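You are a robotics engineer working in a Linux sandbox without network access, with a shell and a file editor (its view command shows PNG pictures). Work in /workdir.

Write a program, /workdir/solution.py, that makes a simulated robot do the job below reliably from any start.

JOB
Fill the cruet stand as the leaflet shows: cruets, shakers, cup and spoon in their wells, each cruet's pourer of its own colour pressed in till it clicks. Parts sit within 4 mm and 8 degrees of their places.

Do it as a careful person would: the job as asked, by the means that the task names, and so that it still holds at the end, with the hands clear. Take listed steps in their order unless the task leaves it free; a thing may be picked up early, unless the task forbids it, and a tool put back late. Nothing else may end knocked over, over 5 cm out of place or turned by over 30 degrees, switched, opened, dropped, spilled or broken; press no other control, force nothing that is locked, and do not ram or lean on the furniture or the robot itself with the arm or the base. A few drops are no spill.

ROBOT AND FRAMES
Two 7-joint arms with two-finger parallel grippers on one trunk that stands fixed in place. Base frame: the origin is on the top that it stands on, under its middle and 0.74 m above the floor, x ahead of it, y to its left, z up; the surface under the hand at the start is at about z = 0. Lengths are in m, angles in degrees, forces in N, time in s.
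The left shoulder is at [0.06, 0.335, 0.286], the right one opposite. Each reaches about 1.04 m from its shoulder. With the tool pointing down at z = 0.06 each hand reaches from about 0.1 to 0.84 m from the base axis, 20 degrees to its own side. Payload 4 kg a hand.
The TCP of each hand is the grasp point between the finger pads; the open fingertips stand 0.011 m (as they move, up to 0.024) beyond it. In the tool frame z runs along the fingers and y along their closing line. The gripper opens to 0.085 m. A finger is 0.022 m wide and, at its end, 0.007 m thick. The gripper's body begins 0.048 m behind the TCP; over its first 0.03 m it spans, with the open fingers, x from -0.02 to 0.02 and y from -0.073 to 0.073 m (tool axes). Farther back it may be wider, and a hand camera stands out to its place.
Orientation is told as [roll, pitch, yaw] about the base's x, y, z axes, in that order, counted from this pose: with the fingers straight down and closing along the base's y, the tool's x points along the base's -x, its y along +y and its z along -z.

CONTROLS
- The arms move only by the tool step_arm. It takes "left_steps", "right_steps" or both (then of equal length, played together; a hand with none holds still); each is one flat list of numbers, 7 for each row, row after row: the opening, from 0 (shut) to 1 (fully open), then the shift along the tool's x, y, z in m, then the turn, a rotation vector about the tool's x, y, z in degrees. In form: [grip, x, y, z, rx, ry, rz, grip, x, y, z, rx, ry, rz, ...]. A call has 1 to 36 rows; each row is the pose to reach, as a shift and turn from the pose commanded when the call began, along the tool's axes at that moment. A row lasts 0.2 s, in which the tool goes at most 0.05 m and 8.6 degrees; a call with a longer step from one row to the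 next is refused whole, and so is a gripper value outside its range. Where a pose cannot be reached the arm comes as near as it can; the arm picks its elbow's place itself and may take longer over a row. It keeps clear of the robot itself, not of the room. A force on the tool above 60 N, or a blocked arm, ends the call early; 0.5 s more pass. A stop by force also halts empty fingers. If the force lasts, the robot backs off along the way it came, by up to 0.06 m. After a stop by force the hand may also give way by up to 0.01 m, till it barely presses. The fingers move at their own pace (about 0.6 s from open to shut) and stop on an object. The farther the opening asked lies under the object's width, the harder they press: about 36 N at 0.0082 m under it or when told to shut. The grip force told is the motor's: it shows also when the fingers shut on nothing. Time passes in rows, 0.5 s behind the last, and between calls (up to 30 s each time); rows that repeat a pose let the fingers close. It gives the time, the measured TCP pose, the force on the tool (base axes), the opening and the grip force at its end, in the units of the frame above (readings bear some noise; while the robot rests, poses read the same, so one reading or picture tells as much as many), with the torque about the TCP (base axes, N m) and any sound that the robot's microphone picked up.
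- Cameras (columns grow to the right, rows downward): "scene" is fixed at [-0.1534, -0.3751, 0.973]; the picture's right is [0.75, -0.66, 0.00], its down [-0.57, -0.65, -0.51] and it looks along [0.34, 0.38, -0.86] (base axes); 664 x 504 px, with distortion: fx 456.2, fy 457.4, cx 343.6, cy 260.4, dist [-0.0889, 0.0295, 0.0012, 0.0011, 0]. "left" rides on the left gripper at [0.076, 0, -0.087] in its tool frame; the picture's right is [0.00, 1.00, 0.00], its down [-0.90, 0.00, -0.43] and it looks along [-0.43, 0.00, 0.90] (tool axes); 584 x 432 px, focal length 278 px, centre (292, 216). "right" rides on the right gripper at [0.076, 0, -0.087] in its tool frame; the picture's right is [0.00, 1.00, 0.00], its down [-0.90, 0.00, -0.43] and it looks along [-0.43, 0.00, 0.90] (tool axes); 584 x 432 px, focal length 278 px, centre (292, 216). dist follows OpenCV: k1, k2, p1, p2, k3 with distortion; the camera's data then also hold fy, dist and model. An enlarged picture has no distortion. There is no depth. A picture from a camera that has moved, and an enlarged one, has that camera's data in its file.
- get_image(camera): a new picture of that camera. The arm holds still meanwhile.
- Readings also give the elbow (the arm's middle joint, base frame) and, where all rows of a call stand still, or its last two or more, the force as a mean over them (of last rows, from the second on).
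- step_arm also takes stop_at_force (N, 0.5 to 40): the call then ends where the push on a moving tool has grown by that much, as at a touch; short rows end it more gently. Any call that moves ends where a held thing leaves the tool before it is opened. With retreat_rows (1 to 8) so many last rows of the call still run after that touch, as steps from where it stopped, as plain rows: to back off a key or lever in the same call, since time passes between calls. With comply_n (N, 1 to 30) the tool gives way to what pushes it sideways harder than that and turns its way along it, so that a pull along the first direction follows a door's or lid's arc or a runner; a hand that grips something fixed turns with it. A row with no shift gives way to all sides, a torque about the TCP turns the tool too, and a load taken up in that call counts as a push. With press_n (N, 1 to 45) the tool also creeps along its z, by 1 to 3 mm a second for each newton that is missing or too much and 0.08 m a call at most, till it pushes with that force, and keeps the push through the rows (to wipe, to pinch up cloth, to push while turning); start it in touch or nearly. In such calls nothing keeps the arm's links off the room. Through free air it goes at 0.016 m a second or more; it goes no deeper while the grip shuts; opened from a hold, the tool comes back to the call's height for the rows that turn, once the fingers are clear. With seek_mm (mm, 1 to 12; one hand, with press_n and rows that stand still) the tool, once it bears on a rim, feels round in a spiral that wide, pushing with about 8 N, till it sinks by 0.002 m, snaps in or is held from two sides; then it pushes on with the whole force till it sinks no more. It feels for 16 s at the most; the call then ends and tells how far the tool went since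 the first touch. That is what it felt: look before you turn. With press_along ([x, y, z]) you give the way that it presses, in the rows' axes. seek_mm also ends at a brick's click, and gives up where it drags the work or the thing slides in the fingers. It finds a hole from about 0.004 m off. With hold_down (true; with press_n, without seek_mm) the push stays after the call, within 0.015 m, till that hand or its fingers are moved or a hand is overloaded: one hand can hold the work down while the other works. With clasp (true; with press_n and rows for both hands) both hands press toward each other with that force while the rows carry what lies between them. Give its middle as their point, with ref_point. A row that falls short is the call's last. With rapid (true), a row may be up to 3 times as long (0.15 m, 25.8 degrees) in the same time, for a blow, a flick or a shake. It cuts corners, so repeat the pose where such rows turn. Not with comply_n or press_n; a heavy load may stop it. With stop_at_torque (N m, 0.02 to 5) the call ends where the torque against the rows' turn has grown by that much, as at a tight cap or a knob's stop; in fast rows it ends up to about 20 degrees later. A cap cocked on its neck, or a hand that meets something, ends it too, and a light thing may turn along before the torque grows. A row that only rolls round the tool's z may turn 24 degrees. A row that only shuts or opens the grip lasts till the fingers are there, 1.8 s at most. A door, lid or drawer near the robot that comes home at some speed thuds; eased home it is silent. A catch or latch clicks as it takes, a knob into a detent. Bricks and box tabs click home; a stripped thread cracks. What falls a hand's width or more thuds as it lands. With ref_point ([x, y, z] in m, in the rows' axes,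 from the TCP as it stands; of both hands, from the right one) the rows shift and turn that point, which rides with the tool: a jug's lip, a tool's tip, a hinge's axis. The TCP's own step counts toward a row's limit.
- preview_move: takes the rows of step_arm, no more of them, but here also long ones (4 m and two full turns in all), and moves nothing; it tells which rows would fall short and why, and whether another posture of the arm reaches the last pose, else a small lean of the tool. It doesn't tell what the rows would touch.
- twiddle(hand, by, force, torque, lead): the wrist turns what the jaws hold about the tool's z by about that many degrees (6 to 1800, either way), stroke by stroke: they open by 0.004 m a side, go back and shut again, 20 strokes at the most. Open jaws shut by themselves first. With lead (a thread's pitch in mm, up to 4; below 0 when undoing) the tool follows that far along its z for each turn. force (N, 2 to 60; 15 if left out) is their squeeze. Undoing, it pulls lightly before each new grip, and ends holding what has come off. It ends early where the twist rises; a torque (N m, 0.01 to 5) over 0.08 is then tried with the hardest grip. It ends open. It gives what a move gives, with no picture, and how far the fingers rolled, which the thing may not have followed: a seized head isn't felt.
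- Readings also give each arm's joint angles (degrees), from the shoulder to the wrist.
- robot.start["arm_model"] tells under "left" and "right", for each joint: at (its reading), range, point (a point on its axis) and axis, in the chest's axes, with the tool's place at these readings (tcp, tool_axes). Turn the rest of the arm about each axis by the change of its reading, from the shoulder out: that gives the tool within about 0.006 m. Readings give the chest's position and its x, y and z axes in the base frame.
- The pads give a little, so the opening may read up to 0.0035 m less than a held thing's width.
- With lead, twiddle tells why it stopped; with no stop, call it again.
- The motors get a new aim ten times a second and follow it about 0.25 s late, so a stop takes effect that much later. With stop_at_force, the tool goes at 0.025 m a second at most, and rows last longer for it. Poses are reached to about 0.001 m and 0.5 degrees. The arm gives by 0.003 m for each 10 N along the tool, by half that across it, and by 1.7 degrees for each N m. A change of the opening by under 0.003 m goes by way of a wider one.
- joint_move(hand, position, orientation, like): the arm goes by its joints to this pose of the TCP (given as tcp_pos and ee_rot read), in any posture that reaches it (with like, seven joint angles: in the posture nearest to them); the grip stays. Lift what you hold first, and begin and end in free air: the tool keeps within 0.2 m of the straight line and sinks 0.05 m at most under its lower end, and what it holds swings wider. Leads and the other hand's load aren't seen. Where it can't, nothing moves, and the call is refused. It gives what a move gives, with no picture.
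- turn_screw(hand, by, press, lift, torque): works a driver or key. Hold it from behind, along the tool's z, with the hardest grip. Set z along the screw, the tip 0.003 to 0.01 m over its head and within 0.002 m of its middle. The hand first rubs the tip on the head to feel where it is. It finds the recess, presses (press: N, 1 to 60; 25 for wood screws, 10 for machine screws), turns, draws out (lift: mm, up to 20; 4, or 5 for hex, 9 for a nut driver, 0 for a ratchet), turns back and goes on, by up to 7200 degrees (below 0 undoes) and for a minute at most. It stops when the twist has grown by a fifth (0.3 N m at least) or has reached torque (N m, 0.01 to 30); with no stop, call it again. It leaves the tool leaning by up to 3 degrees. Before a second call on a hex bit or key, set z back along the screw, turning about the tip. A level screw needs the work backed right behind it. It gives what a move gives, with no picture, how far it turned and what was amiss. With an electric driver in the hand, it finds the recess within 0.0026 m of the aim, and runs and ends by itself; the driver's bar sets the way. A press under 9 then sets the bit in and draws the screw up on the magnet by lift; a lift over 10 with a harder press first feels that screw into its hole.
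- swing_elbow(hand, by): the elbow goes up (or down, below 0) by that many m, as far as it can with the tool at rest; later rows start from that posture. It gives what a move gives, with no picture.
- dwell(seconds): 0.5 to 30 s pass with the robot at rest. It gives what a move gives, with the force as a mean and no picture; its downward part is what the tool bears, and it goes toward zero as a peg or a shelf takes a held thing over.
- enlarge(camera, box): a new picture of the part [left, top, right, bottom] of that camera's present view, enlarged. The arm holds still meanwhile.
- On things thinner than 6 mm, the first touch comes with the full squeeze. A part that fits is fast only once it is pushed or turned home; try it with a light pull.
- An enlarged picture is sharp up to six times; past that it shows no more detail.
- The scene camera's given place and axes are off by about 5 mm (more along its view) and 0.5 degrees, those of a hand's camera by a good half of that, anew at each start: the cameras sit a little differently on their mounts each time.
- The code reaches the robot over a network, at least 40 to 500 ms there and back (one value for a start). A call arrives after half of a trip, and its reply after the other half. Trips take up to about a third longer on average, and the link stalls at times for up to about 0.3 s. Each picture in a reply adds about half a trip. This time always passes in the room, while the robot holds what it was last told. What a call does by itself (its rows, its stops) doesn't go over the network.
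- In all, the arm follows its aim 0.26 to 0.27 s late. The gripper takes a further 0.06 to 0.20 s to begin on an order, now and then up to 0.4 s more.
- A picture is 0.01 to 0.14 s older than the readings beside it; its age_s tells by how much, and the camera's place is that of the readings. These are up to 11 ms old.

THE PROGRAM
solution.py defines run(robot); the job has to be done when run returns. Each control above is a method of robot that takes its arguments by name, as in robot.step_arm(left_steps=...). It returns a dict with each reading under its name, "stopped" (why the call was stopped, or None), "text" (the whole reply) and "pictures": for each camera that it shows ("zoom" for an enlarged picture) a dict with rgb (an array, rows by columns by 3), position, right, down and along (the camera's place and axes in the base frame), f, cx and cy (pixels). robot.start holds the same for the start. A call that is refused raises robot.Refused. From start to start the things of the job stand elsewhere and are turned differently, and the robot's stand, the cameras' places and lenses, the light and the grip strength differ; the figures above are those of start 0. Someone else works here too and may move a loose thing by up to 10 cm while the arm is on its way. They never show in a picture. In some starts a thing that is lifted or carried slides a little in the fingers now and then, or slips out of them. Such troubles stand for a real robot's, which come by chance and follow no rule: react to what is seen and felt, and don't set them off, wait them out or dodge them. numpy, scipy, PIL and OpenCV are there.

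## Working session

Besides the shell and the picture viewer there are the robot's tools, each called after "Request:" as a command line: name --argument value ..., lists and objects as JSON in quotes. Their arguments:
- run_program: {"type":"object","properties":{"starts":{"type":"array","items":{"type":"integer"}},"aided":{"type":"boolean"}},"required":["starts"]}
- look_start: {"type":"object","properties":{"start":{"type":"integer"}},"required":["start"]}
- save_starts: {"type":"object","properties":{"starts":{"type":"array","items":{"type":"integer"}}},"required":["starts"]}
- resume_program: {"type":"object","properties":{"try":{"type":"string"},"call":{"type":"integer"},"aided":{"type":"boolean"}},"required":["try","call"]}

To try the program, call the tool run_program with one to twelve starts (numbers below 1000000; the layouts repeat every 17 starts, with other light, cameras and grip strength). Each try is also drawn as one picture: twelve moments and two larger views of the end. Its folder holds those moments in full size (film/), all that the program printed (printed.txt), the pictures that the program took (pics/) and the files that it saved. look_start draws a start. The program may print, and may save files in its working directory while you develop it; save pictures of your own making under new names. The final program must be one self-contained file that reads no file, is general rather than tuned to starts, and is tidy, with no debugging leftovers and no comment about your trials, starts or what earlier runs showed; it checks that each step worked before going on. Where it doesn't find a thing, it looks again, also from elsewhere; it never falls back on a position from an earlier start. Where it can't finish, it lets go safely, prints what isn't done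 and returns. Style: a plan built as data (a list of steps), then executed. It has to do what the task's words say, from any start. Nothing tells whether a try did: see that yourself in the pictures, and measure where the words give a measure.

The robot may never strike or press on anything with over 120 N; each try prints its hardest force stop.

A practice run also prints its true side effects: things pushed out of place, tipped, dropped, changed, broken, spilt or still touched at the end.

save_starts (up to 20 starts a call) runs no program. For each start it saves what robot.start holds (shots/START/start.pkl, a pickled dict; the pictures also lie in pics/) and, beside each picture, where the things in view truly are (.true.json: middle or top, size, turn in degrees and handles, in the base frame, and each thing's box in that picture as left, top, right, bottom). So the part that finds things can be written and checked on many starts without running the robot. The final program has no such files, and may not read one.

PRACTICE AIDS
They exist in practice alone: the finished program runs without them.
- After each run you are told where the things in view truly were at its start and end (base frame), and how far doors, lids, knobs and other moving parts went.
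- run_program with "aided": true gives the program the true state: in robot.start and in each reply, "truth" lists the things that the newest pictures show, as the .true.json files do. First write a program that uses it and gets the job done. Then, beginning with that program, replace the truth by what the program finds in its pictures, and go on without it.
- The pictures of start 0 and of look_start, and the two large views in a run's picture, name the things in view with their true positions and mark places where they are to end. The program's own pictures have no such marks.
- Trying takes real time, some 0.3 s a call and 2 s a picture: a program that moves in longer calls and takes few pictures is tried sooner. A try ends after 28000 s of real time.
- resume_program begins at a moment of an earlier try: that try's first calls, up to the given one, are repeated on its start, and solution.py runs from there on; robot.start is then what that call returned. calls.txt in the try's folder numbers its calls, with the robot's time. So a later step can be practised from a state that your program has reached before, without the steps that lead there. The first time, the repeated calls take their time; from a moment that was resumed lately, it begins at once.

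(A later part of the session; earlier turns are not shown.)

```bash
cd /workdir && cat dev/p4_vision.py
```

```text
# ---------------------------------------------------------------- pictures

class Thing:
    """A shape with patches of known tone (the first is the most telling) and, once found, a pose."""

    def __init__(self, name, shape, paint, pose=None):
        self.name, self.shape, self.paint, self.pose = name, shape, paint, pose
        if pose is not None:
            self.centre, self.skin = carry(pose, shape.centre[None])[0], carry(pose, shape.skin)
            self.low, self.high = self.skin.min(0) - MM, self.skin.max(0) + MM

    def at(self, pose):
        return Thing(self.name, self.shape, self.paint, pose)

    def spun(self, spin, shift=0):
        """The thing turned about its centre, and shifted."""
        return self.at(frame(self.centre + shift, spin) @ shifted(self.pose, -self.centre))

    def distance(self, points):
        return self.shape.distance(local(self.pose, points))


# A tone is a band of colours from dark to bright, each as log(red / green), log(green / blue) and
# log(green) less those of the stand's wood, and the band's spread in the first two.
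TONES = {
    "table": ((-0.12, 0.01, 0.0), (-0.24, -0.15, 0.95), 0.015, 0.035),
    "bamboo": ((-0.05, 0.19, -0.3), (-0.11, 0.04, 0.65), 0.012, 0.04),
    "walnut": ((0.07, 0.16, -0.8), (-0.05, -0.1, 0.35), 0.015, 0.06),
    "green": ((-0.36, 0.24, -0.45), (-0.36, 0.1, 0.4), 0.04, 0.1),
    "purple": ((0.12, -0.48, -0.9), (0.02, -0.4, 0.2), 0.06, 0.08),
    "yellow": ((-0.12, 0.72, 0.0), (-0.16, 0.52, 0.85), 0.025, 0.15),
    "orange": ((0.28, 0.44, -0.35), (0.17, 0.12, 0.4), 0.03, 0.11),
    "steel": ((-0.17, -0.12, -0.5), (-0.37, -0.38, 1.1), 0.015, 0.07),
    "white": ((-0.22, -0.17, 0.25), (-0.33, -0.31, 1.0), 0.015, 0.04),
    "black": ((-0.17, -0.08, -1.1), (-0.2, -0.1, -0.1), 0.02, 0.15),
}
BACKGROUND = {"table": 2.0, "bamboo": 1.0, "walnut": 1.0}
TONE_CELL, TONE_LOW, TONE_CELLS = np.array([0.0125, 0.025, 0.08]), np.array([-0.3, -0.4, 2.9]), (104, 88, 36)


def colour(rgb):
    logs = np.log(rgb + 8)
    return np.stack([logs[..., 0] - logs[..., 1], logs[..., 1] - logs[..., 2], logs[..., 1]], -1)


def tone_cells(rgb):
    cells = ((colour(rgb) - TONE_LOW) / TONE_CELL).astype(int)
    return np.ravel_multi_index(np.moveaxis(cells, -1, 0), TONE_CELLS, mode="clip")


class Lens:
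    """A hand camera: where it sits on its gripper, how far its focal length is off, and how it shows colours."""

    def __init__(self, picture, tool):
        axes = np.transpose([picture["right"], picture["down"], picture["along"]])
        self.mount = inverse(tool) @ frame(picture["position"], Rotation.from_matrix(axes).as_matrix())
        self.size, self.focal = np.array(picture["rgb"].shape[1::-1]), picture["f"]
        self.stretch, self.palette = 1.0, {}

    def pixels(self, tool, points):
        seen = local(tool @ self.mount, points)
        return self.size / 2 + self.focal * seen[:, :2] / np.maximum(seen[:, 2:], 0.02)

    def balance(self, wood, doubt=1.0):
        """Tabulate how likely each colour is each tone, given the colour that the stand's wood has here."""
        random, counts = np.random.default_rng(0), {}
        for name, (dark, bright, red_spread, blue_spread) in TONES.items():
            share, (red, blue, light) = random.random((60000, 1)), random.normal(size=(3, 60000)) * doubt
            blue *= blue_spread
            band = wood + dark + share * np.subtract(bright, dark)
            red, blue, green = (band + np.column_stack([red * red_spread + 0.3 * blue, blue, 0.06 * light])).T
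            rgb = np.clip(np.exp(np.column_stack([green + red, green, green - blue])) - 8, 0, 255)
            cells = np.bincount(tone_cells(rgb), minlength=np.prod(TONE_CELLS)).reshape(TONE_CELLS)
            counts[name] = ndimage.gaussian_filter(cells.astype(np.float32), 0.8).ravel()
        for name, count in counts.items():
            rivals = sum(counts[rival] * weight for rival, weight in BACKGROUND.items() if rival != name)
            self.palette[name] = count / (count + rivals + 0.3)


def sample(image, pixels):
    pixels = np.nan_to_num(pixels).astype(np.float32)
    values = cv2.remap(image, pixels.reshape(len(pixels), -1, 2), None, cv2.INTER_LINEAR, borderMode=cv2.BORDER_REPLICATE)
    return values.reshape(pixels.shape[:-1] + image.shape[2:])


class View:
    """One picture of a hand camera, with the robot's own body masked out."""
    CONTRAST = np.array([[0.2, 0.3, 0.1], [1.0, -1.0, 0.0], [0.0, 0.8, -0.8]], np.float32)
    AROUND = unit([p for p in grid(*[(-1, 0, 1)] * 3) if p.any()])

    def __init__(self, picture, lens, tool, body):
        self.lens, self.tool, self.focal = lens, tool, picture["f"]
        self.middle = np.array([picture["cx"], picture["cy"]]) - 0.5
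        self.rgb = cv2.GaussianBlur(np.asarray(picture["rgb"], np.float32), (0, 0), 0.8)
        self.features = self.rgb @ self.CONTRAST.T * np.float32(150 / np.percentile(self.rgb[..., 1], 75))
        self.body, self.cells = body, tone_cells(self.rgb)
        self.mask()

    def mask(self):
        self.open = np.zeros(self.rgb.shape[:2], np.uint8)
        self.open[3:-3, 3:-3] = 1
        for capsule in self.body:
            self.paint_over(self.open, np.linspace(capsule[:3], capsule[3:6], 6)[:, None] + self.AROUND * capsule[6] * 1.08)
        self.open = cv2.erode(self.open, np.ones((5, 5), np.uint8))

    def paint_over(self, mask, points):
        points = points[local(self.pose, points)[..., 2] > 0.02]
        if len(points) > 2:
            cv2.fillConvexPoly(mask, cv2.convexHull(np.rint(self.project(points)).astype(np.int32)), 0)

    @property
    def pose(self):
        return self.tool @ self.lens.mount

    @property
    def f(self):
        return self.focal * self.lens.stretch

    def tone(self, name):
        return self.lens.palette[name][self.cells]

    def cell_at(self, points):
        return tone_cells(sample(self.rgb, self.project(points)))

    def project(self, points):
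        seen = local(self.pose, points)
        return self.middle + self.f * seen[..., :2] / np.maximum(seen[..., 2:], 1e-3)

    def sees(self, points, things=()):
        """Which points lie in the open part of the picture with none of the things before them."""
        if not len(points):
            return np.zeros(0, bool)
        free = sample(self.open, self.project(points)) > 0
        rays = unit(self.pose[:3, 3] - points)
        if things:
            offsets = np.array([thing.centre for thing in things])[:, None] - points
            reaches, tops = np.transpose([(thing.shape.reach, thing.high[2]) for thing in things])[..., None]
            middles = np.sum(offsets * rays, -1)
            halves = np.sqrt(np.maximum(reaches ** 2 - np.sum(offsets ** 2, -1) + middles ** 2, 0))
            tests = (halves > 0) & (middles + halves > 2 * MM) & ((points[:, 2] < tops) | (rays[:, 2] < 0))
            for thing, middle, half, test in zip(things, middles, halves, tests):
                if (test := test & free).any():
                    near, far = np.maximum(middle - half, 1.5 * MM)[test, None], (middle + half)[test, None]
                    probes = points[test, None] + (near * (far / near) ** np.linspace(0, 1, 24))[..., None] * rays[test, None]
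                    free[test] = ~thing.shape.contains(local(thing.pose, probes)).any(1)
        return free

    def outline(self, thing, others=()):
        """The thing's edges that show here: places, pixels, outward directions and pixels per metre."""
        edges = moved(thing.pose, thing.shape.outline(local(thing.pose, self.pose[:3, 3])))
        edges = edges[self.sees(edges[:, 0], [thing, *others])]
        pixels = self.project(edges[:, 0])
        along, outward = (self.project(edges[:, 0] + 1e-4 * edges[:, i]) - pixels for i in (1, 2))
        normals = unit(along[:, ::-1] * [1, -1])
        normals *= np.where(np.sum(normals * outward, 1) < 0, -1, 1)[:, None]
        return edges[:, 0], pixels, normals, self.f / local(self.pose, edges[:, 0])[:, 2]

    def edge_near(self, pixels, normals, reach):
        """How far along each normal the best edge lies (pixels), and how clear it is (0 to 1)."""
        steps = np.linspace(-1.2, 1.2, 19)
        middles = pixels[:, None] + (steps * reach[:, None])[..., None] * normals[:, None]
        half = (np.maximum(reach * 0.1, 0.9)[:, None] * normals)[:, None]
        strength = norm(sample(self.features, middles + half) - sample(self.features, middles - half))
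        before, here, after = strength[:, :-2], strength[:, 1:-1], strength[:, 2:]
        worth = (here >= before) * (here >= after) * here / (here + 12) * np.exp(-steps[1:-1] ** 2)
        best = worth.argmax(1)
        before, here, after, worth = (v[np.arange(len(best)), best] for v in (before, here, after, worth))
        between_steps = np.clip((after - before) / (4 * here - 2 * before - 2 * after + 1e-6), -0.5, 0.5)
        return (steps[best + 1] + between_steps * (steps[1] - steps[0])) * reach, (worth > 0) * here / (here + 8)


def fit(thing, views, freedom, reaches, others=(), lens=None):
    """The thing moved till its edges meet those in the pictures.

    freedom holds one shift and turn (base axes, about the thing's centre) in each column, as large as
    is likely. The edges are sought within each of the reaches in turn. A given lens is adjusted too.
    """
    lens_freedom = np.array([4 * MM] * 3 + [0.01] * 3 + [0.01]) if lens else np.zeros(0)
    gone = np.zeros(freedom.shape[1] + len(lens_freedom))
    for reach in reaches:
        rates, misses, weights, scales = [], [], [], []
        for view in views:
            places, pixels, normals, density = view.outline(thing, others)
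            if not len(places):
                continue
            span = np.maximum(reach * density, 1.5)
            miss, clear = view.edge_near(pixels, normals, span)
            radial = np.sum(normals * (pixels - view.middle), 1)
            slope = np.column_stack([normals, -radial / view.f]) * density[:, None]
            pull = slope @ view.pose[:3, :3].T
            rate = np.hstack([pull, np.cross(places - thing.centre, pull)]) @ freedom
            if lens:
                own = np.column_stack([-slope, -np.cross(local(view.pose, places), slope), radial])
                rate = np.hstack([rate, own * lens_freedom * (view.lens is lens)])
            rates.append(rate), misses.append(miss), scales.append(0.3 * span)
            weights.append(clear / (1.0 + (0.3 * span) ** 2))
        if not rates:
            break
        rates, misses, weights, scales = map(np.concatenate, (rates, misses, weights, scales))
        step = np.zeros(len(gone))
        for softness in (3, 1.5, 1, 1):
            trust = weights / (1 + ((misses - rates @ step) / (softness * scales)) ** 2) ** 2
            step = np.linalg.solve((rates.T * trust) @ rates + np.eye(len(gone)), (rates.T * trust) @ misses - gone)
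        gone += step
        twist = freedom @ step[:freedom.shape[1]]
        thing = thing.spun(from_vector(twist[3:]), twist[:3])
        if lens:
            change = step[freedom.shape[1]:] * lens_freedom
            lens.mount = lens.mount @ frame(change[:3], from_vector(change[3:6]))
            lens.stretch *= 1 + change[6]
    return thing


def leeway(shift, lift, tilt, yaw):
    """A freedom for fit: sideways and upward in mm, tilting and turning in degrees."""
    return np.diag([shift * MM, shift * MM, lift * MM, *np.radians([tilt, tilt, yaw])])
```

```bash
cd /workdir && cat dev/p5_find.py
```

```text
# ---------------------------------------------------------------- finding things

TABLE = np.array([[0.0, -0.8], [0.76, 0.8]])
WIDE_SEARCH = np.array([16, 12, 8, 6, 4, 3]) * MM
NEAR_SEARCH = np.array([7, 5, 3.5, 2.5, 1.5]) * MM
FINE_SEARCH = np.array([2.5, 1.5, 1, 1]) * MM
FAINT, CLEAR = 0.14, 0.28
LABEL_ARC = 61


def by_worth(entries):
    return max(entries, key=lambda entry: entry[0])


def support(thing, views, others):
    """How well the pictures bear out the thing's edges and its tones, from 0 to 1."""
    edges, tones = np.zeros(2), np.zeros((len(thing.paint), 2))
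    for view in views:
        _, pixels, normals, density = view.outline(thing, others)
        if len(pixels) < 5:
            continue
        middles = pixels[:, None] + normals[:, None] * (np.maximum(0.6 * MM * density, 0.8)[:, None] * [-1, 0, 1])[..., None]
        across, along = (norm(sample(view.features, middles + way[:, None]) - sample(view.features, middles - way[:, None]))
                         for way in (normals, normals[:, ::-1] * [1, -1]))
        edges += density.mean() * np.array([np.clip((across - along) / (across + 8), 0, 1).max(1).sum(), len(pixels)])
        for total, (tone, marks) in zip(tones, thing.paint):
            places, outward = moved(thing.pose, marks).transpose(1, 0, 2)
            facing = np.maximum(np.sum(outward * unit(view.pose[:3, 3] - places), 1) - 0.25, 0) ** 2
            facing *= density.mean() * view.sees(places + 0.5 * MM * outward, [thing, *others])
            total += [facing @ view.lens.palette[tone][view.cell_at(places)], facing.sum()]
    shares = 0.2 + 0.8 * tones[:, 0] / (tones[:, 1] + 20)
    return edges[0] / (edges[1] + 5000) * np.exp(np.average(np.log(shares), weights=(tones[:, 1] + 1) ** 0.6))


class Votes:
    """For a lattice of points: in what share of the pictures each shows a tone."""

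    def __init__(self, views, tones, region, heights, step, covered=()):
        self.low, self.step = np.append(region[0], heights[0]), step
        size = tuple(int(n) for n in (region[1] - region[0]) / step + 1)
        totals = np.zeros((len(heights), size[1], size[0], len(tones) + 1), np.float32)
        for view in views:
            free = view.open.copy()
            for thing in covered:
                view.paint_over(free, thing.skin)
            layers = np.dstack([view.tone(tone) * free for tone in tones] + [free]).astype(np.float32)
            layers = cv2.GaussianBlur(layers, (0, 0), 0.3 * step * view.f / max(view.pose[2, 3], 0.15))
            camera = np.array([[view.f, 0, view.middle[0]], [0, view.f, view.middle[1]], [0, 0, 1]]) @ view.pose[:3, :3].T
            for total, z in zip(totals, heights):
                plane = camera @ np.column_stack([EX * step, EY * step, np.append(region[0], z) - view.pose[:3, 3]])
                total += cv2.warpPerspective(layers, plane, size, flags=cv2.INTER_LINEAR | cv2.WARP_INVERSE_MAP)
        self.shares = {tone: (totals[..., i] / (totals[..., -1] + 0.4)).T.copy() for i, tone in enumerate(tones)}

    def at(self, tone, points):
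        cells = np.rint((points - self.low) / self.step).astype(np.int32)
        return self.shares[tone].ravel()[np.ravel_multi_index(np.moveaxis(cells, -1, 0), self.shares[tone].shape, mode="clip")]

    def peaks(self, tone, count):
        """The places of the clearest small blots."""
        shares = self.shares[tone]
        blots = (ndimage.gaussian_filter(shares, (2.5, 2.5, 1.5)) - ndimage.gaussian_filter(shares, (7, 7, 0))).max(2)
        x, y = np.nonzero((blots == ndimage.maximum_filter(blots, 7)) & (blots > max(0.04, 0.25 * blots.max())))
        return self.low[:2] + self.step * np.column_stack([x, y])[np.argsort(-blots[x, y])[:count]]

    def best(self, marks, halo, poses):
        """Of these poses, the one that puts the marks on their tones and the halo off the first, with its worth."""
        poses = poses.reshape(-1, 4, 4)
        worth = sum(self.at(tone, carry(poses, points)).sum(1) for tone, points in marks)
        worth = worth / sum(len(points) for _, points in marks) - self.at(marks[0][0], carry(poses, halo)).mean(1)
        return worth.max(), poses[worth.argmax()]


def find_furniture(thing, views, others):
    """A large thing that stands flat on the table at its likeliest place, after its support."""
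    tone, places = thing.paint[0][0], thing.paint[0][1][:, 0]
    low, high = places.min(0) / MM - 28, places.max(0) / MM + 28
    halo = rectangle(low[0], high[0], low[1], high[1], low[2] + 28, 30)[:, 0]
    faces_robot = thing.shape is LEAFLET
    if faces_robot:
        halo = halo[halo[:, 1] < places[:, 1].min()]
    votes = Votes(views, [tone], TABLE, np.arange(places[:, 2].min(), places[:, 2].max() + 8 * MM, 8 * MM), 8 * MM, others)
    spots = grid(np.arange(0.13, 0.7, 0.02), np.arange(-0.5, 0.5, 0.02),
                 np.arange(-120, -59, 10) if faces_robot else np.arange(0, 180, 15))
    nudges = flat(*grid(*[np.arange(-5, 6) * 4 * MM] * 2, np.arange(-12, 13, 2)).T)
    found = []
    for _ in range(2):
        pose = votes.best([(tone, places)], halo, flat(*spots.T))[1]
        spots = spots[norm(spots[:, :2] - pose[:2, 3]) > 0.2]
        pose = votes.best([(tone, places)], halo, pose @ nudges)[1]
        for yaw in [0] if faces_robot else [0, 90, 180, 270]:
            guess = fit(thing.at(pose @ flat(0, 0, yaw)), views, leeway(15, 0, 0, 5), WIDE_SEARCH, others)
            found.append((support(guess, views, others), guess))
    return by_worth(found)


def calibrated(stand, views):
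    """The stand, whichever way round it is, fitted together with the lenses, which are left adjusted."""
    lenses, trials = list(dict.fromkeys(view.lens for view in views)), []
    given = [(lens.mount, lens.stretch) for lens in lenses]
    for yaw, aside in itertools.product((0, 180), (0, -12 * MM, 12 * MM)):
        guess = fit(stand.at(stand.pose @ flat(0, aside, yaw)), views, leeway(15, 0, 0, 5), WIDE_SEARCH[1:])
        for lens in lenses * 2:
            guess = fit(guess, [view for view in views if view.lens is lens], leeway(10, 0, 0, 3),
                        np.array([12, 8, 5, 3, 2, 1, 1]) * MM, lens=lens)
        trials.append((support(guess, views, []), guess, [(lens.mount, lens.stretch) for lens in lenses]))
        for lens, setting in zip(lenses, given):
            lens.mount, lens.stretch = setting
    _, stand, settings = by_worth(trials)
    for lens, setting in zip(lenses, settings):
        lens.mount, lens.stretch = setting
    return stand


def table_ends(views):
    """The y of the wall on the right and of the table's left end: the two long edges that run ahead."""
    ys = np.arange(-0.95, 0.95, 0.003)
    points = grid(np.arange(0.1, 0.62, 0.01), ys, [0]).reshape(-1, len(ys), 3)
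    total, count = 0, 0.5
    for view in views:
        seen, features = (sample(image, view.project(points)) for image in (view.open, view.features))
        seen = seen[:, 4:] * seen[:, :-4]
        total, count = total + seen * norm(features[:, 4:] - features[:, :-4]), count + seen
    strength, ys = np.percentile(total / count, 30, axis=0), ys[2:-2]
    return ys[np.argmax(strength * (ys < -0.35))], ys[np.argmax(strength * (ys > 0.35))]


def clearance(points, things, most=0.09):
    """Distance from points to the table and to the things on it."""
    gaps = np.minimum(points[..., 2], most)
    low, high = points.reshape(-1, 3).min(0, initial=9) - most, points.reshape(-1, 3).max(0, initial=-9) + most
    for thing in things:
        if (thing.low < high).all() and (thing.high > low).all():
            near = ((points > thing.low - most) & (points < thing.high + most)).all(-1)
            gaps[near] = np.minimum(gaps[near], thing.distance(points[near]))
    return gaps


def ground(places, things):
    """The height of the table's or the furniture's top at these places."""
    furniture = [thing for thing in things if isinstance(thing.shape, Blocks)]
    column = (places * [1, 1, 0])[..., None, :] + EZ * np.arange(1, STAND_TOP, 2)[:, None] * MM
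    return np.sum(clearance(column, furniture, MM) < 0, -1) * 2 * MM


def unrest(thing, others):
    """How far the thing is sunk into others, or could still drop or tip."""
    gaps = clearance(thing.skin, others, 0.04)
    behind = np.maximum(ring(8) @ (thing.centre - thing.skin).T, 0)
    return max(-gaps.min(), (gaps + 0.3 * behind).min(1).max())


def merit(thing, views, others):
    odds = 0.9 if thing.shape is SPOON and thing.pose[2, 1] > 0.5 else 1
    return odds * support(thing, views, others) / (1 + (max(unrest(thing, others) - 2.5 * MM, 0) / (10 * MM)) ** 2)


def showing(views, thing, count=5):
    """The nearest of the views that show the thing."""
    views = [view for view in views if view.sees(thing.skin).mean() > 0.5]
    return sorted(views, key=lambda view: norm(view.pose[:3, 3] - thing.centre) / view.f)[:count]


def settle(thing, views, others, reaches=NEAR_SEARCH):
    """A loose thing fitted to the pictures, upright on what is under it if it stands, after its merit."""
    free = fit(thing, views, leeway(6, 5, 10, 10), reaches, others)
    best = merit(free, views, others), free
    if thing.shape is not SPOON and angle(free.pose[:3, 2], EZ) < 25:
        standing = thing.at(flat(*free.centre[:2], heading(free.pose), ground(free.centre, others)))
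        standing = fit(standing, views, leeway(6, 0, 0, 0), reaches, others)
        if (worth := merit(standing, views, others)) > 0.92 * best[0]:
            return worth, standing
    return best


def polish(thing, views, others):
    """The best of settling a thing either way round, also from a little along its axis."""
    found = []
    for reverse in (False, True):
        if reverse and thing.shape is SPOON:
            thing = thing.at(thing.pose @ frame(0 * EX, turn(EZ, 180)))
        elif reverse:
            thing = thing.spun(turn(np.cross(thing.pose[:3, 2], EZ) + 1e-3 * EX, 180))
        for slide in (0, -8 * MM, 8 * MM):
            found.append(settle(thing.at(shifted(thing.pose, slide * thing.pose[:3, 2])), views, others))
    return by_worth(found)


def leaning(tilts, step=15, roll=0):
    """Attitudes whose z leans by these angles, to every side; at no roll their -y looks upward."""
    return np.vstack([turn(EZ, np.arange(0, 360, step)) @ turn(EX, -tilt) @ turn(EZ, roll) for tilt in tilts])


def attitudes(shape):
    """Groups of attitudes that a loose thing may rest in."""
    if shape is SPOON:
        return [leaning((64, 73, 82), 7.5), leaning((91, 102), 7.5), leaning((80, 92), 7.5, 180)]
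    groups = [np.eye(3)[None], leaning((83, 90, 97)), leaning((20,), 30), leaning((45, 65), 20)]
    return groups + [turn(EX, 180)[None]] * (shape is not POURER)


def find_part(part, views, others, region):
    """A loose part at its likeliest place, after its merit."""
    shape, tones = part.shape, [tone for tone, _ in part.paint]
    votes = Votes(views, tones, region, np.arange(2, 126, 4) * MM, 4 * MM,
                  [thing for thing in others if not isinstance(thing.shape, Blocks)])
    marks = [(tone, patches[:, 0] - 0.08 * shape.reach * patches[:, 1] * (shape is not SPOON)) for tone, patches in part.paint]
    anchor = SPOON.seat[:3, 3] if shape is SPOON else marks[0][1].mean(0)
    halo = shape.centre + np.random.default_rng(0).uniform(-1, 1, (6000, 3)) * (shape.reach + 9 * MM)
    halo = halo[np.argsort(np.abs(shape.distance(halo) - 9 * MM))[:40]]
    guesses = []
    for peak in votes.peaks(tones[0], 12):
        corner = np.append(peak - 0.16, 0)
        relief = ground(corner + grid(*[np.arange(54) * 6 * MM] * 2, [0]), others).reshape(54, 54)
        relief = ndimage.minimum_filter(relief, 3)

        def resting(spot, step, spins):
            poses = frame(np.append(spot, 0) + grid(*[np.arange(-2, 3) * step] * 2, [0])[:, None], spins) @ frame(-anchor)
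            skin = carry(poses, shape.skin[::2])
            x, y = np.moveaxis(np.clip(np.rint((skin - corner)[..., :2] / (6 * MM)).astype(int), 0, 53), -1, 0)
            return shifted(poses, EZ * (relief[x, y] - skin[..., 2]).max(-1)[..., None])

        for spins in attitudes(shape):
            worth, pose = votes.best(marks, halo, resting(peak, shape.reach / 5, spins))
            guesses.append(votes.best(marks, halo, resting(carry(pose, anchor[None])[0, :2], 3.5 * MM, spins)))
    guesses.sort(key=lambda guess: -guess[0])
    guesses = [part.at(pose) for worth, pose in guesses[:14] if worth > 0.4 * guesses[0][0]]
    if not guesses:
        return 0.0, part
    part = by_worth(settle(guess, showing(views, guess), others) for guess in guesses)[1]
    views = showing(views, part)
    best = polish(part, views, others)
    if best[0] < CLEAR:
        pivot = np.vstack([points for _, points in marks]).mean(0)
        for spin in leaning((20, 50, 88), 30):
            guess = part.at(frame(carry(part.pose, pivot[None])[0], spin) @ frame(-pivot))
            guess = part.at(shifted(guess.pose, EZ * (ground(guess.centre, others) - guess.skin[:, 2].min())))
            best = by_worth([best, settle(guess, views, others, WIDE_SEARCH[1:])])
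        best = polish(best[1], views, others)
    return best


def find_parts(parts, views, others, region):
    """Several loose parts; where two claim one place, the one that fits it better gets it."""
    found = [(*find_part(part, views, others, region), len(others)) for part in parts]
    others, accepted = list(others), []
    while found:
        found.sort(key=lambda entry: entry[0])
        worth, part, known = found.pop()
        rivals = others[known:]
        if rivals and worth > 0 and (worth < CLEAR or clearance((part.skin + part.centre) / 2, rivals).min() < 0):
            found.append((*find_part(part, views, others, region), len(others)))
        elif worth > FAINT:
            accepted.append(part)
            others.append(part)
    return accepted


def in_fingers(held, tool, pads, views, others):
    """A held part fitted to the pictures, after its support; it may have slid or pivoted between the pads."""

    def fitted(guess, reaches):
        shifts = np.vstack([tool[:3, :3], np.zeros((3, 3))]) * [4 * MM, 0.5 * MM, 4 * MM]
        turns = np.vstack([np.cross(tool[:3, :3].T, guess.centre - pads).T, tool[:3, :3]]) * np.radians([0.7, 3, 0.7])
        guess = fit(guess, views, np.hstack([shifts, turns]), reaches, others)
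        return support(guess, views, others), guess

    def slid(pivot, shift):
        return held.at(frame(pads + shift, turn(tool[:3, 1], pivot)) @ shifted(held.pose, -pads))

    best = by_worth(fitted(slid(0, -EZ * drop * MM), NEAR_SEARCH[2:]) for drop in (0, 5, 10))
    rival = by_worth(fitted(slid(0, tool[:3, :3] @ shift * MM), NEAR_SEARCH[1:]) for shift in grid((-8, 0, 8), [0], (0, 8, 16)))
    if max(best[0], rival[0]) < CLEAR + 0.1:
        rival = by_worth([rival] + [fitted(slid(side * pivot, -EZ * drop * MM), NEAR_SEARCH)
                                    for pivot in (8, 18, 30, 45, 60, 80) for side in (-1, 1) for drop in (0, 9)])
    return rival if rival[0] > 1.15 * best[0] else best


def labelled(cruet, views, others):
    """The cruet turned about its axis so that its label lies towards its -y, and how plainly the label shows."""
    out, heights = ring(360), np.array([41, 51, 58, 65, 75])
    points = carry(cruet.pose, ((22.3 * out[:, None] + EZ * heights[:, None]) * MM).reshape(-1, 3))
    paler, changes, weights, squareness = np.zeros((4, 360))
    for view in views:
        sight = view.pose[:3, 3] - points[2::5]
        square = np.clip(np.sum(out @ cruet.pose[:3, :3].T * unit(sight), 1) / 0.2 - 1.3, 0, 1.5)
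        square *= view.sees(points, [cruet, *others]).reshape(360, 5).all(1)
        weight = square ** 2 * view.f / norm(sight)
        blue = sample(view.rgb, view.project(points))[:, 2].reshape(360, 5) + 8
        paper, glass = blue[:, 1:4].max(1), blue[:, ::4].mean(1)
        paler += weight * np.clip(np.log(paper / glass) / 0.3 - 1, -1, 1)
        changes += weight * np.gradient(paper - glass)
        weights, squareness = weights + weight, np.maximum(squareness, square)
    trust = np.minimum(squareness, 1) / (weights + 1)
    evidence = paler * trust
    window = ndimage.gaussian_filter1d(ndimage.uniform_filter1d(evidence, 2 * LABEL_ARC + 1, mode="wrap"), 1.5, mode="wrap")
    window += 0.01 * ndimage.gaussian_filter1d(evidence, 40, mode="wrap")
    changes = ndimage.gaussian_filter1d(changes * trust, 2.5, mode="wrap")
    ends = np.roll(changes, LABEL_ARC) - np.roll(changes, -LABEL_ARC)
    middle = np.argmax(ends + 20 * window * (np.abs(wrap(np.arange(360) - window.argmax())) < 14))
    bare = max(-evidence[(middle + side * (LABEL_ARC + np.arange(4, 12))) % 360].mean() for side in (-1, 1))
    return cruet.at(cruet.pose @ flat(0, 0, middle + 90.0)), min(1.5 * window[middle], bare)


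CRUETS = {"oil cruet": "green", "balsamic cruet": "purple", "lemon cruet": "yellow", "syrup cruet": "orange"}


def all_things():
    wood = patch(grid(np.linspace(-122, 122, 9), [-64, -38, -14, 22, 42, 64], [STAND_TOP]), EZ)
    bamboo = patch(grid(*[np.linspace(-112, 112, 6)] * 2, [12]), EZ)
    furniture = [Thing("stand", STAND, [("walnut", wood)]), Thing("drying board", DRYING_BOARD, [("bamboo", bamboo)]),
                 Thing("bamboo board", BOARD, [("bamboo", bamboo)]), Thing("leaflet", LEAFLET, [("white", LEAFLET.face)])]
    parts = [Thing(name, CRUET, [(tone, CRUET.band(10, 25, 40, 76, 86, 96, 110))]) for name, tone in CRUETS.items()]
    parts += [Thing(tone + " pourer", POURER, [(tone, POURER.band(17, 22, 27, 29)), ("black", POURER.band(7))])
              for tone in CRUETS.values()]
    parts += [Thing(name, SHAKER, [("steel", np.vstack([disc(68, 14), SHAKER.band(60)])), (tone, SHAKER.band(5, 20, 34, 51))])
              for name, tone in (("salt shaker", "white"), ("pepper shaker", "black"))]
    parts += [Thing("cup", CUP, [("steel", np.vstack([disc(56, 27), disc(56, 18), CUP.band(28)]))]),
              Thing("spoon", SPOON, [("steel", SPOON.face)])]
    return furniture, parts
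```

```bash
cd /workdir && cat dev/x_debug.py rp.py lg.sh ed.py; sed -n 1,145p dev/p3_arm.py | grep -n "^def \|^class \|    def \|^[A-Z_]* *=" 
```

```text
# ================================================================ development logging (not part of the final program)
import functools, pickle, time, traceback
_log = open("log.txt", "w", buffering=1)
_state = dict(clock=0, truth={}, stack=[], views=0, job=None)
_dump = open("views.pkl", "wb")
_TRUE = {"cup": "steel mixing cup", "spoon": "steel tablespoon", "stand": "cruet stand"}
np.set_printoptions(precision=1, suppress=True, linewidth=200)
_print = print
PATIENCE, _CAP = 2100, 2500


def _say(*a):
    _log.write("%6.1f %s%s\n" % (_state["clock"], " " * len(_state["stack"]), " ".join(str(x) for x in a)))


def print(*a):
    _say("PRINT", *a)
    seen = _state.setdefault("printed", set())
    if str(a[0]) not in seen and (len(seen) < 7 or str(a[0]).startswith(("Not", "The"))):
        _print("%.0fs" % _state["clock"], *(str(x)[:110] for x in a))
    seen.add(str(a[0]))


def _err(thing):
    t = _state["truth"].get(_TRUE.get(thing.name, thing.name))
    if t is None or thing.pose is None:
        return ""
    tilt = angle(thing.pose[:3, 2], EZ)
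    if thing.shape is SPOON:
        tilt = angle(-thing.pose[:3, 1], EZ)
    return " err%s tilt %.0f/%s yaw %.0f/%s" % ((thing.centre - t["centre"]) * 1e3, tilt, t["tilt"], heading(thing.pose), t["yaw"])


def _show(x):
    if isinstance(x, Thing):
        return x.name if x.pose is None else "%s@%s%s" % (x.name, np.round(x.centre * 1e3), _err(x))
    if isinstance(x, Pick):
        return "Pick(%s c%.1f slant%.0f w%.0f z%.0f rest%s)" % (x.arm.hand, x.cost, angle(x.grasp.tool[:3, 2], -EZ), x.grasp.width * 1e3, x.grasp.tool[2, 3] * 1e3, "RELAY" if x.relayed else None if x.rest is None else np.round(x.rest[:3, 3] * 1e3))
    if isinstance(x, Place):
        return "Place(c%.1f %s yaw%.0f)" % (x.cost, np.round(x.goal[:3, 3] * 1e3), heading(x.goal))
    if isinstance(x, Arm):
        return x.hand
    if isinstance(x, View):
        return "v%d" % x.number
    if isinstance(x, (list, tuple)):
        if len(x) > 4 and isinstance(x[0], (str, View)):
            return "[%s..%s]" % (_show(x[0]), _show(x[-1]))
        return "[" + ",".join(_show(y) for y in x) + "]"
    if isinstance(x, np.ndarray) and x.shape == (4, 4):
        return "P%s" % np.round(x[:3, 3] * 1e3)
    if isinstance(x, (float, np.floating)):
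        return "%.2f" % x
    return str(x)[:40] if isinstance(x, (str, bool, np.bool_, int, type(None))) else "."


def _wrap(cls, name, enter=True, after=None):
    inner = getattr(cls, name)

    @functools.wraps(inner)
    def outer(self, *a, **k):
        if enter:
            _say(">", name, *map(_show, a))
        _state["stack"].append(name)
        t0 = time.process_time()
        try:
            r = inner(self, *a, **k)
        finally:
            _state["stack"].pop()
        more = after(self, r, *a) if after else ""
        if r is not None or more or not enter:
            _say("<", name, _show(a[0]) if a and not enter else "", "=", _show(r), more, "cpu%.0f" % (time.process_time() - t0))
        return r
    setattr(cls, name, outer)


def _record(kind, **data):
    pickle.dump(dict(kind=kind, clock=_state["clock"], stack=list(_state["stack"]), **data), _dump)
    _dump.flush()


def _snapshot(job):
    return dict(things={n: t.pose for n, t in job.things.items()}, seated=set(job.seated), bounds=job.room.bounds.copy(),
                loads={a.hand: (a.load.name, a.load.pose) for a in job.arms if a.load is not None}, truth=dict(_state["truth"]),
                readings={k: v for k, v in job.arms[0].readings.items() if k.startswith(HANDS)})


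class _Spy:
    def __init__(self, robot):
        self.robot, self.start, self.Refused = robot, robot.start, robot.Refused

    def __getattr__(self, name):
        def call(**k):
            if _state["clock"] > _CAP:
                raise RuntimeError("cap")
            try:
                r = getattr(self.robot, name)(**k)
            except self.Refused as e:
                _say("REFUSED", name, str(e)[:100], np.round(k.get("like", [])), "from", [np.round(a.posture) for a in _state["job"].arms if a.hand == k.get("hand")])
                raise
            _state["clock"] = r.get("clock", _state["clock"])
            _state["truth"].update({t["name"]: t for t in r.get("truth") or []})
            _state["calls"] = _state.get("calls", 0) + 1
            if name in ("get_image", "enlarge"):
                _state["picture"] = r["pictures"]["zoom" if name == "enlarge" else k["camera"]]
            h = k.get("hand") or ("left" if "left_steps" in k else "right")
            opts = {a: b for a, b in k.items() if a in ("stop_at_force", "press_n", "seek_mm")}
            if name == "joint_move":
                _state["swings"] = _state.get("swings", 0) + 1
            if opts or r.get("stopped") or r.get("heard"):
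                _say("call", _state["calls"], name, opts, np.array(r[h + "_tcp_pos"]) * 1e3, "F", r[h + "_ft_force"], "w%.1f" % (r[h + "_width"] * 1e3),
                     "heard:%s" % r["heard"] if r.get("heard") else "", ("STOP " + ("touch" if "changed by as much" in r["stopped"] else r["stopped"][:160])) if r.get("stopped") else "")
            return r
        return call


_picture, _balance = Arm.picture, Lens.balance


def _picture2(self, *a, **k):
    view = _picture(self, *a, **k)
    view.number = _state["views"]
    _state["views"] += 1
    p = dict(_state["picture"])
    p["rgb"] = cv2.imencode(".png", np.asarray(p["rgb"], np.uint8))[1].tobytes()
    _record("view", number=view.number, picture=p, hand=self.hand, tool=view.tool, body=view.body, mount=self.lens.mount, stretch=self.lens.stretch,
            balance=getattr(self.lens, "balanced", None), call=_state["calls"], **_snapshot(_state["job"]))
    return view


def _balance2(self, wood, doubt=1.0):
    self.balanced = wood, doubt
    _balance(self, wood, doubt)


Arm.picture, Lens.balance = _picture2, _balance2
_support, _polish, _find_part = support, polish, find_part


def support(thing, views, others):
    s = _support(thing, views, others)
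    if _state["stack"] and _state["stack"][-1] in ("grip", "sitting", "check_stand") and not _state.get("quiet"):
        _say("support", _show(thing), _show(views), "%.2f" % s)
    _state["best"] = max(_state.get("best", 0), s)
    return s


def _quiet(f):
    def g(*a, **k):
        outer, _state["quiet"] = _state.get("quiet"), True
        r = f(*a, **k)
        _state["quiet"] = outer
        if not outer:
            _say(f.__name__, _show(a[1]), _show(r))
        return r
    return g


polish, find_part, find_furniture, labelled, calibrated = map(_quiet, (polish, find_part, find_furniture, labelled, calibrated))
_measure = Job.measure_load


def _measure2(self, arm):
    before, _state["best"] = arm.held, 0
    r = _measure(self, arm)
    _say("load v%d best %.2f moved %s %.1fdeg w%.1f" % (_state["views"] - 1, _state["best"], (arm.held.centre - before.centre) * 1e3, apart(before.pose, arm.held.pose)[1], arm.width * 1e3), _show(arm.held), "" if r else "NOWATCH")
    return r


Job.measure_load = _measure2
for _n in ("survey", "make_room", "seat", "face_labels", "inspect", "finish", "bring", "grip", "hand_over", "press_home", "put", "lower", "let_go", "set_aside", "clear_round", "overview", "calibrate", "free_hands", "look"):
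    _wrap(Job, _n)
for _n in ("sitting", "check_stand", "choose_place", "measure_load", "refresh", "find_label", "close_on"):
    _wrap(Job, _n, False)
_wrap(Job, "search", True, lambda s, r, names, v: "\n        ".join([""] + [_show(s.things[n]) if n in s.things else n + " MISSING" for n in names]))
_wrap(Job, "read_labels", True, lambda s, r, *a: " ".join("%s %.1f/%.0f" % (n[:3], e, wrap(_state["truth"][n]["yaw"] - _state["truth"]["cruet stand"]["yaw"]) if _state["truth"] else 0) for n, e in s.label_errors.items()))
_wrap(Planner, "way", False)
_wrap(Router, "search", False)
_run, _init = run, Job.__init__


def _init2(self, robot):
    _init(self, robot)
    _state["job"] = self


Job.__init__ = _init2


def run(robot):
    try:
        _run(_Spy(robot))
    except Exception:
        _log.write(traceback.format_exc())
        _print(traceback.format_exc()[-500:])
    job, T = _state["job"], _state["truth"]
    _record("end", **_snapshot(job))
    if "cruet stand" in T:
        stand, bad = flat(*T["cruet stand"]["centre"][:2], T["cruet stand"]["yaw"]), []
        things = {"stand": job.furniture[0].at(stand)}
        for n in ORDER:
            things[n] = job.parts[n].at(job.seat_of(n, things)[0])
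            t = T.get(_TRUE.get(n, n))
            if t:
                e, yaw = norm(things[n].centre - t["centre"]) * 1e3, wrap(t["yaw"] - T["cruet stand"]["yaw"])
                _say("FINAL", n, "%.1f" % e, t["tilt"], yaw)
                if e > 3 or n in CRUETS and abs(yaw) > 5 or n != "spoon" and t["tilt"] > 4:
                    bad.append("%s %.0fmm t%s y%.0f" % (n, e, t["tilt"], yaw))
        _print("truth:", bad or "all good", "cpu %.0f views %d" % (time.process_time(), _state["views"]))
"""replay helper: R=Run('015_start0'); R.view(n); R.job(n)"""
from dv import *
class Run:
    def __init__(s,name):
        s.dir='/workdir/runs/'+name; s.recs=[]; f=open(s.dir+'/views.pkl','rb')
        while True:
            try: s.recs.append(pickle.load(f))
            except Exception: break
        s.layout=int(name.split('start')[1].split('_')[0])%17; s.lenses={}; s.S=pickle.load(open(f'/workdir/shots/{s.layout}/start.pkl','rb'))
    def lens(s,r):
        key=(r['hand'],r['mount'].tobytes(),r['balance'] and r['balance'][1])
        if key not in s.lenses:
            l=Lens(s.S['pictures'][r['hand']],np.eye(4)); l.mount,l.stretch=r['mount'],r['stretch']
            if r['balance']: l.balance(*r['balance'])
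            s.lenses[key]=l
        return s.lenses[key]
    def view(s,n,final=True):
        r=s.recs[n]; p=dict(r['picture']); p['rgb']=cv2.imdecode(np.frombuffer(p['rgb'],np.uint8),1)
        lr=[x for x in s.recs if x.get('hand')==r['hand']][-1] if final else r
        v=View(p,s.lens(lr),r['tool'],r['body']); v.raw=p['rgb']; v.number=n; v.hand=r['hand']; return v
    def job(s,n):
        r=s.recs[n]; j=Job(Fake(s.S)); j.arms[0].readings.update(r['readings']); j.room.bounds=r['bounds'].copy(); j.room.unseen_height=0
        al={t.name:t for t in j.furniture}|j.parts
        j.things.update({k:al[k].at(p) for k,p in r['things'].items()}); j.seated=set(r['seated'])
        for a in j.arms:
            ls=[x for x in s.recs if x.get('hand')==a.hand]
            if ls: a.lens=s.lens(ls[-1])
            if a.hand in r['loads']: a.load=al[r['loads'][a.hand][0]].at(r['loads'][a.hand][1])
        return j
    def show(s,ns,z=1.0,cols=3,w=600,out='/workdir/tmp/m.png',extra=lambda n:[],mask=False,marks=True):
        ims=[]
        for n in ns:
            j=s.job(min(n+1,len(s.recs)-1)) ; j0=s.job(n); v=s.view(n)
            th=list(j0.things.values())+[a.held for a in j0.arms if a.load is not None]
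            ims.append(draw(v,(th if marks else [])+extra(n),2,mask,others=th))
        cv2.imwrite(out,mont(ims,cols,w,['v%d %.0fs %s'%(n,s.recs[n]['clock'],'/'.join(s.recs[n]['stack'][-2:])) for n in ns]))
if __name__=='__main__':
    Run(sys.argv[1]).show([int(a) for a in sys.argv[2:] if a!='-'],cols=3 if len(sys.argv)>4 else 2,marks='-' not in sys.argv)
#!/bin/bash
# lg.sh RUN t0 t1 [exclude-regex]
awk -v a=$2 -v b=$3 '{t=$1+0; if ($1 ~ /^[0-9.]+$/) cur=t; if (cur>=a && cur<=b) print}' /workdir/runs/$1/log.txt | grep -Ev "< (refresh|measure_load|look |bring|overview)|> let_go|${4:-XXXX}" | sed -E 's/ +cpu[0-9]+//; s/ +/ /g; s/step_arm //; s/.stop_at_force.: /f/; s/\[ /[/g' | cut -c1-${W:-190}
P1,P2,P3,P4,P5,P6,P7,P8=['dev/'+n+'.py' for n in 'p1_base p2_shapes p3_arm p4_vision p5_find p6_move p7_plan p8_job'.split()]
XD='dev/x_debug.py'
def sub(f,a,b,n=1):
    s=open(f).read(); assert s.count(a)>=1,(f,a); assert n==0 or s.count(a)==1,('many',f,a); open(f,'w').write(s.replace(a,b))
def cut(f,a,b,new):
    """replace from the start of a up to (not including) b"""
    s=open(f).read(); assert s.count(a)==1,(f,a,s.count(a)); i=s.index(a); j=s.index(b,i+1); open(f,'w').write(s[:i]+new+s[j:])
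6:HANDS = ("left", "right")
7:DOWN = np.diag([-1.0, 1.0, -1.0])
8:FULL_OPENING = 85 * MM
9:TRUNK = np.array([(0, 0, 10, 0, 0, 40, 52), (50, -6, 102, -95, -6, 102, 22), (50, 6, 102, -95, 6, 102, 22),
13:def other(hand):
17:def fingertip(width):
22:def finger_capsules(width):
34:PALM = np.array([(0, -24, -68, 0, 24, -68, 21), (0, -24, -88, 0, 24, -88, 23), (0, 0, -120, 0, 0, -150, 42),
36:CAMERA_BODY = np.array([(81, 0, -97, 50, 0, -120, 22), (56, -28, -150, 56, 28, -150, 27)]) * MM
37:BULK = np.array([(0, -50, -70, 0, 50, -70, 28), (0, 0, 0, 0, 0, -150, 40), (75, 0, -100, 50, 0, -150, 38)]) * MM
40:def placed(pose, capsules):
44:def beads(capsules):
54:def hand_capsules(width):
58:def hand_beads(width):
63:class Kinematics:
67:    def __init__(self, start, hand):
80:    def forward(self, q):
90:    def skeleton(self, q):
97:    def capsules(self, q):
101:    def follow(self, q, goal, rounds=3):
112:    def slack(self, q):
116:    def may_reach(self, goal):
120:    def postures(self, goal, swings=np.arange(-75, 76, 15)):
130:        def aim(direction, side):
```

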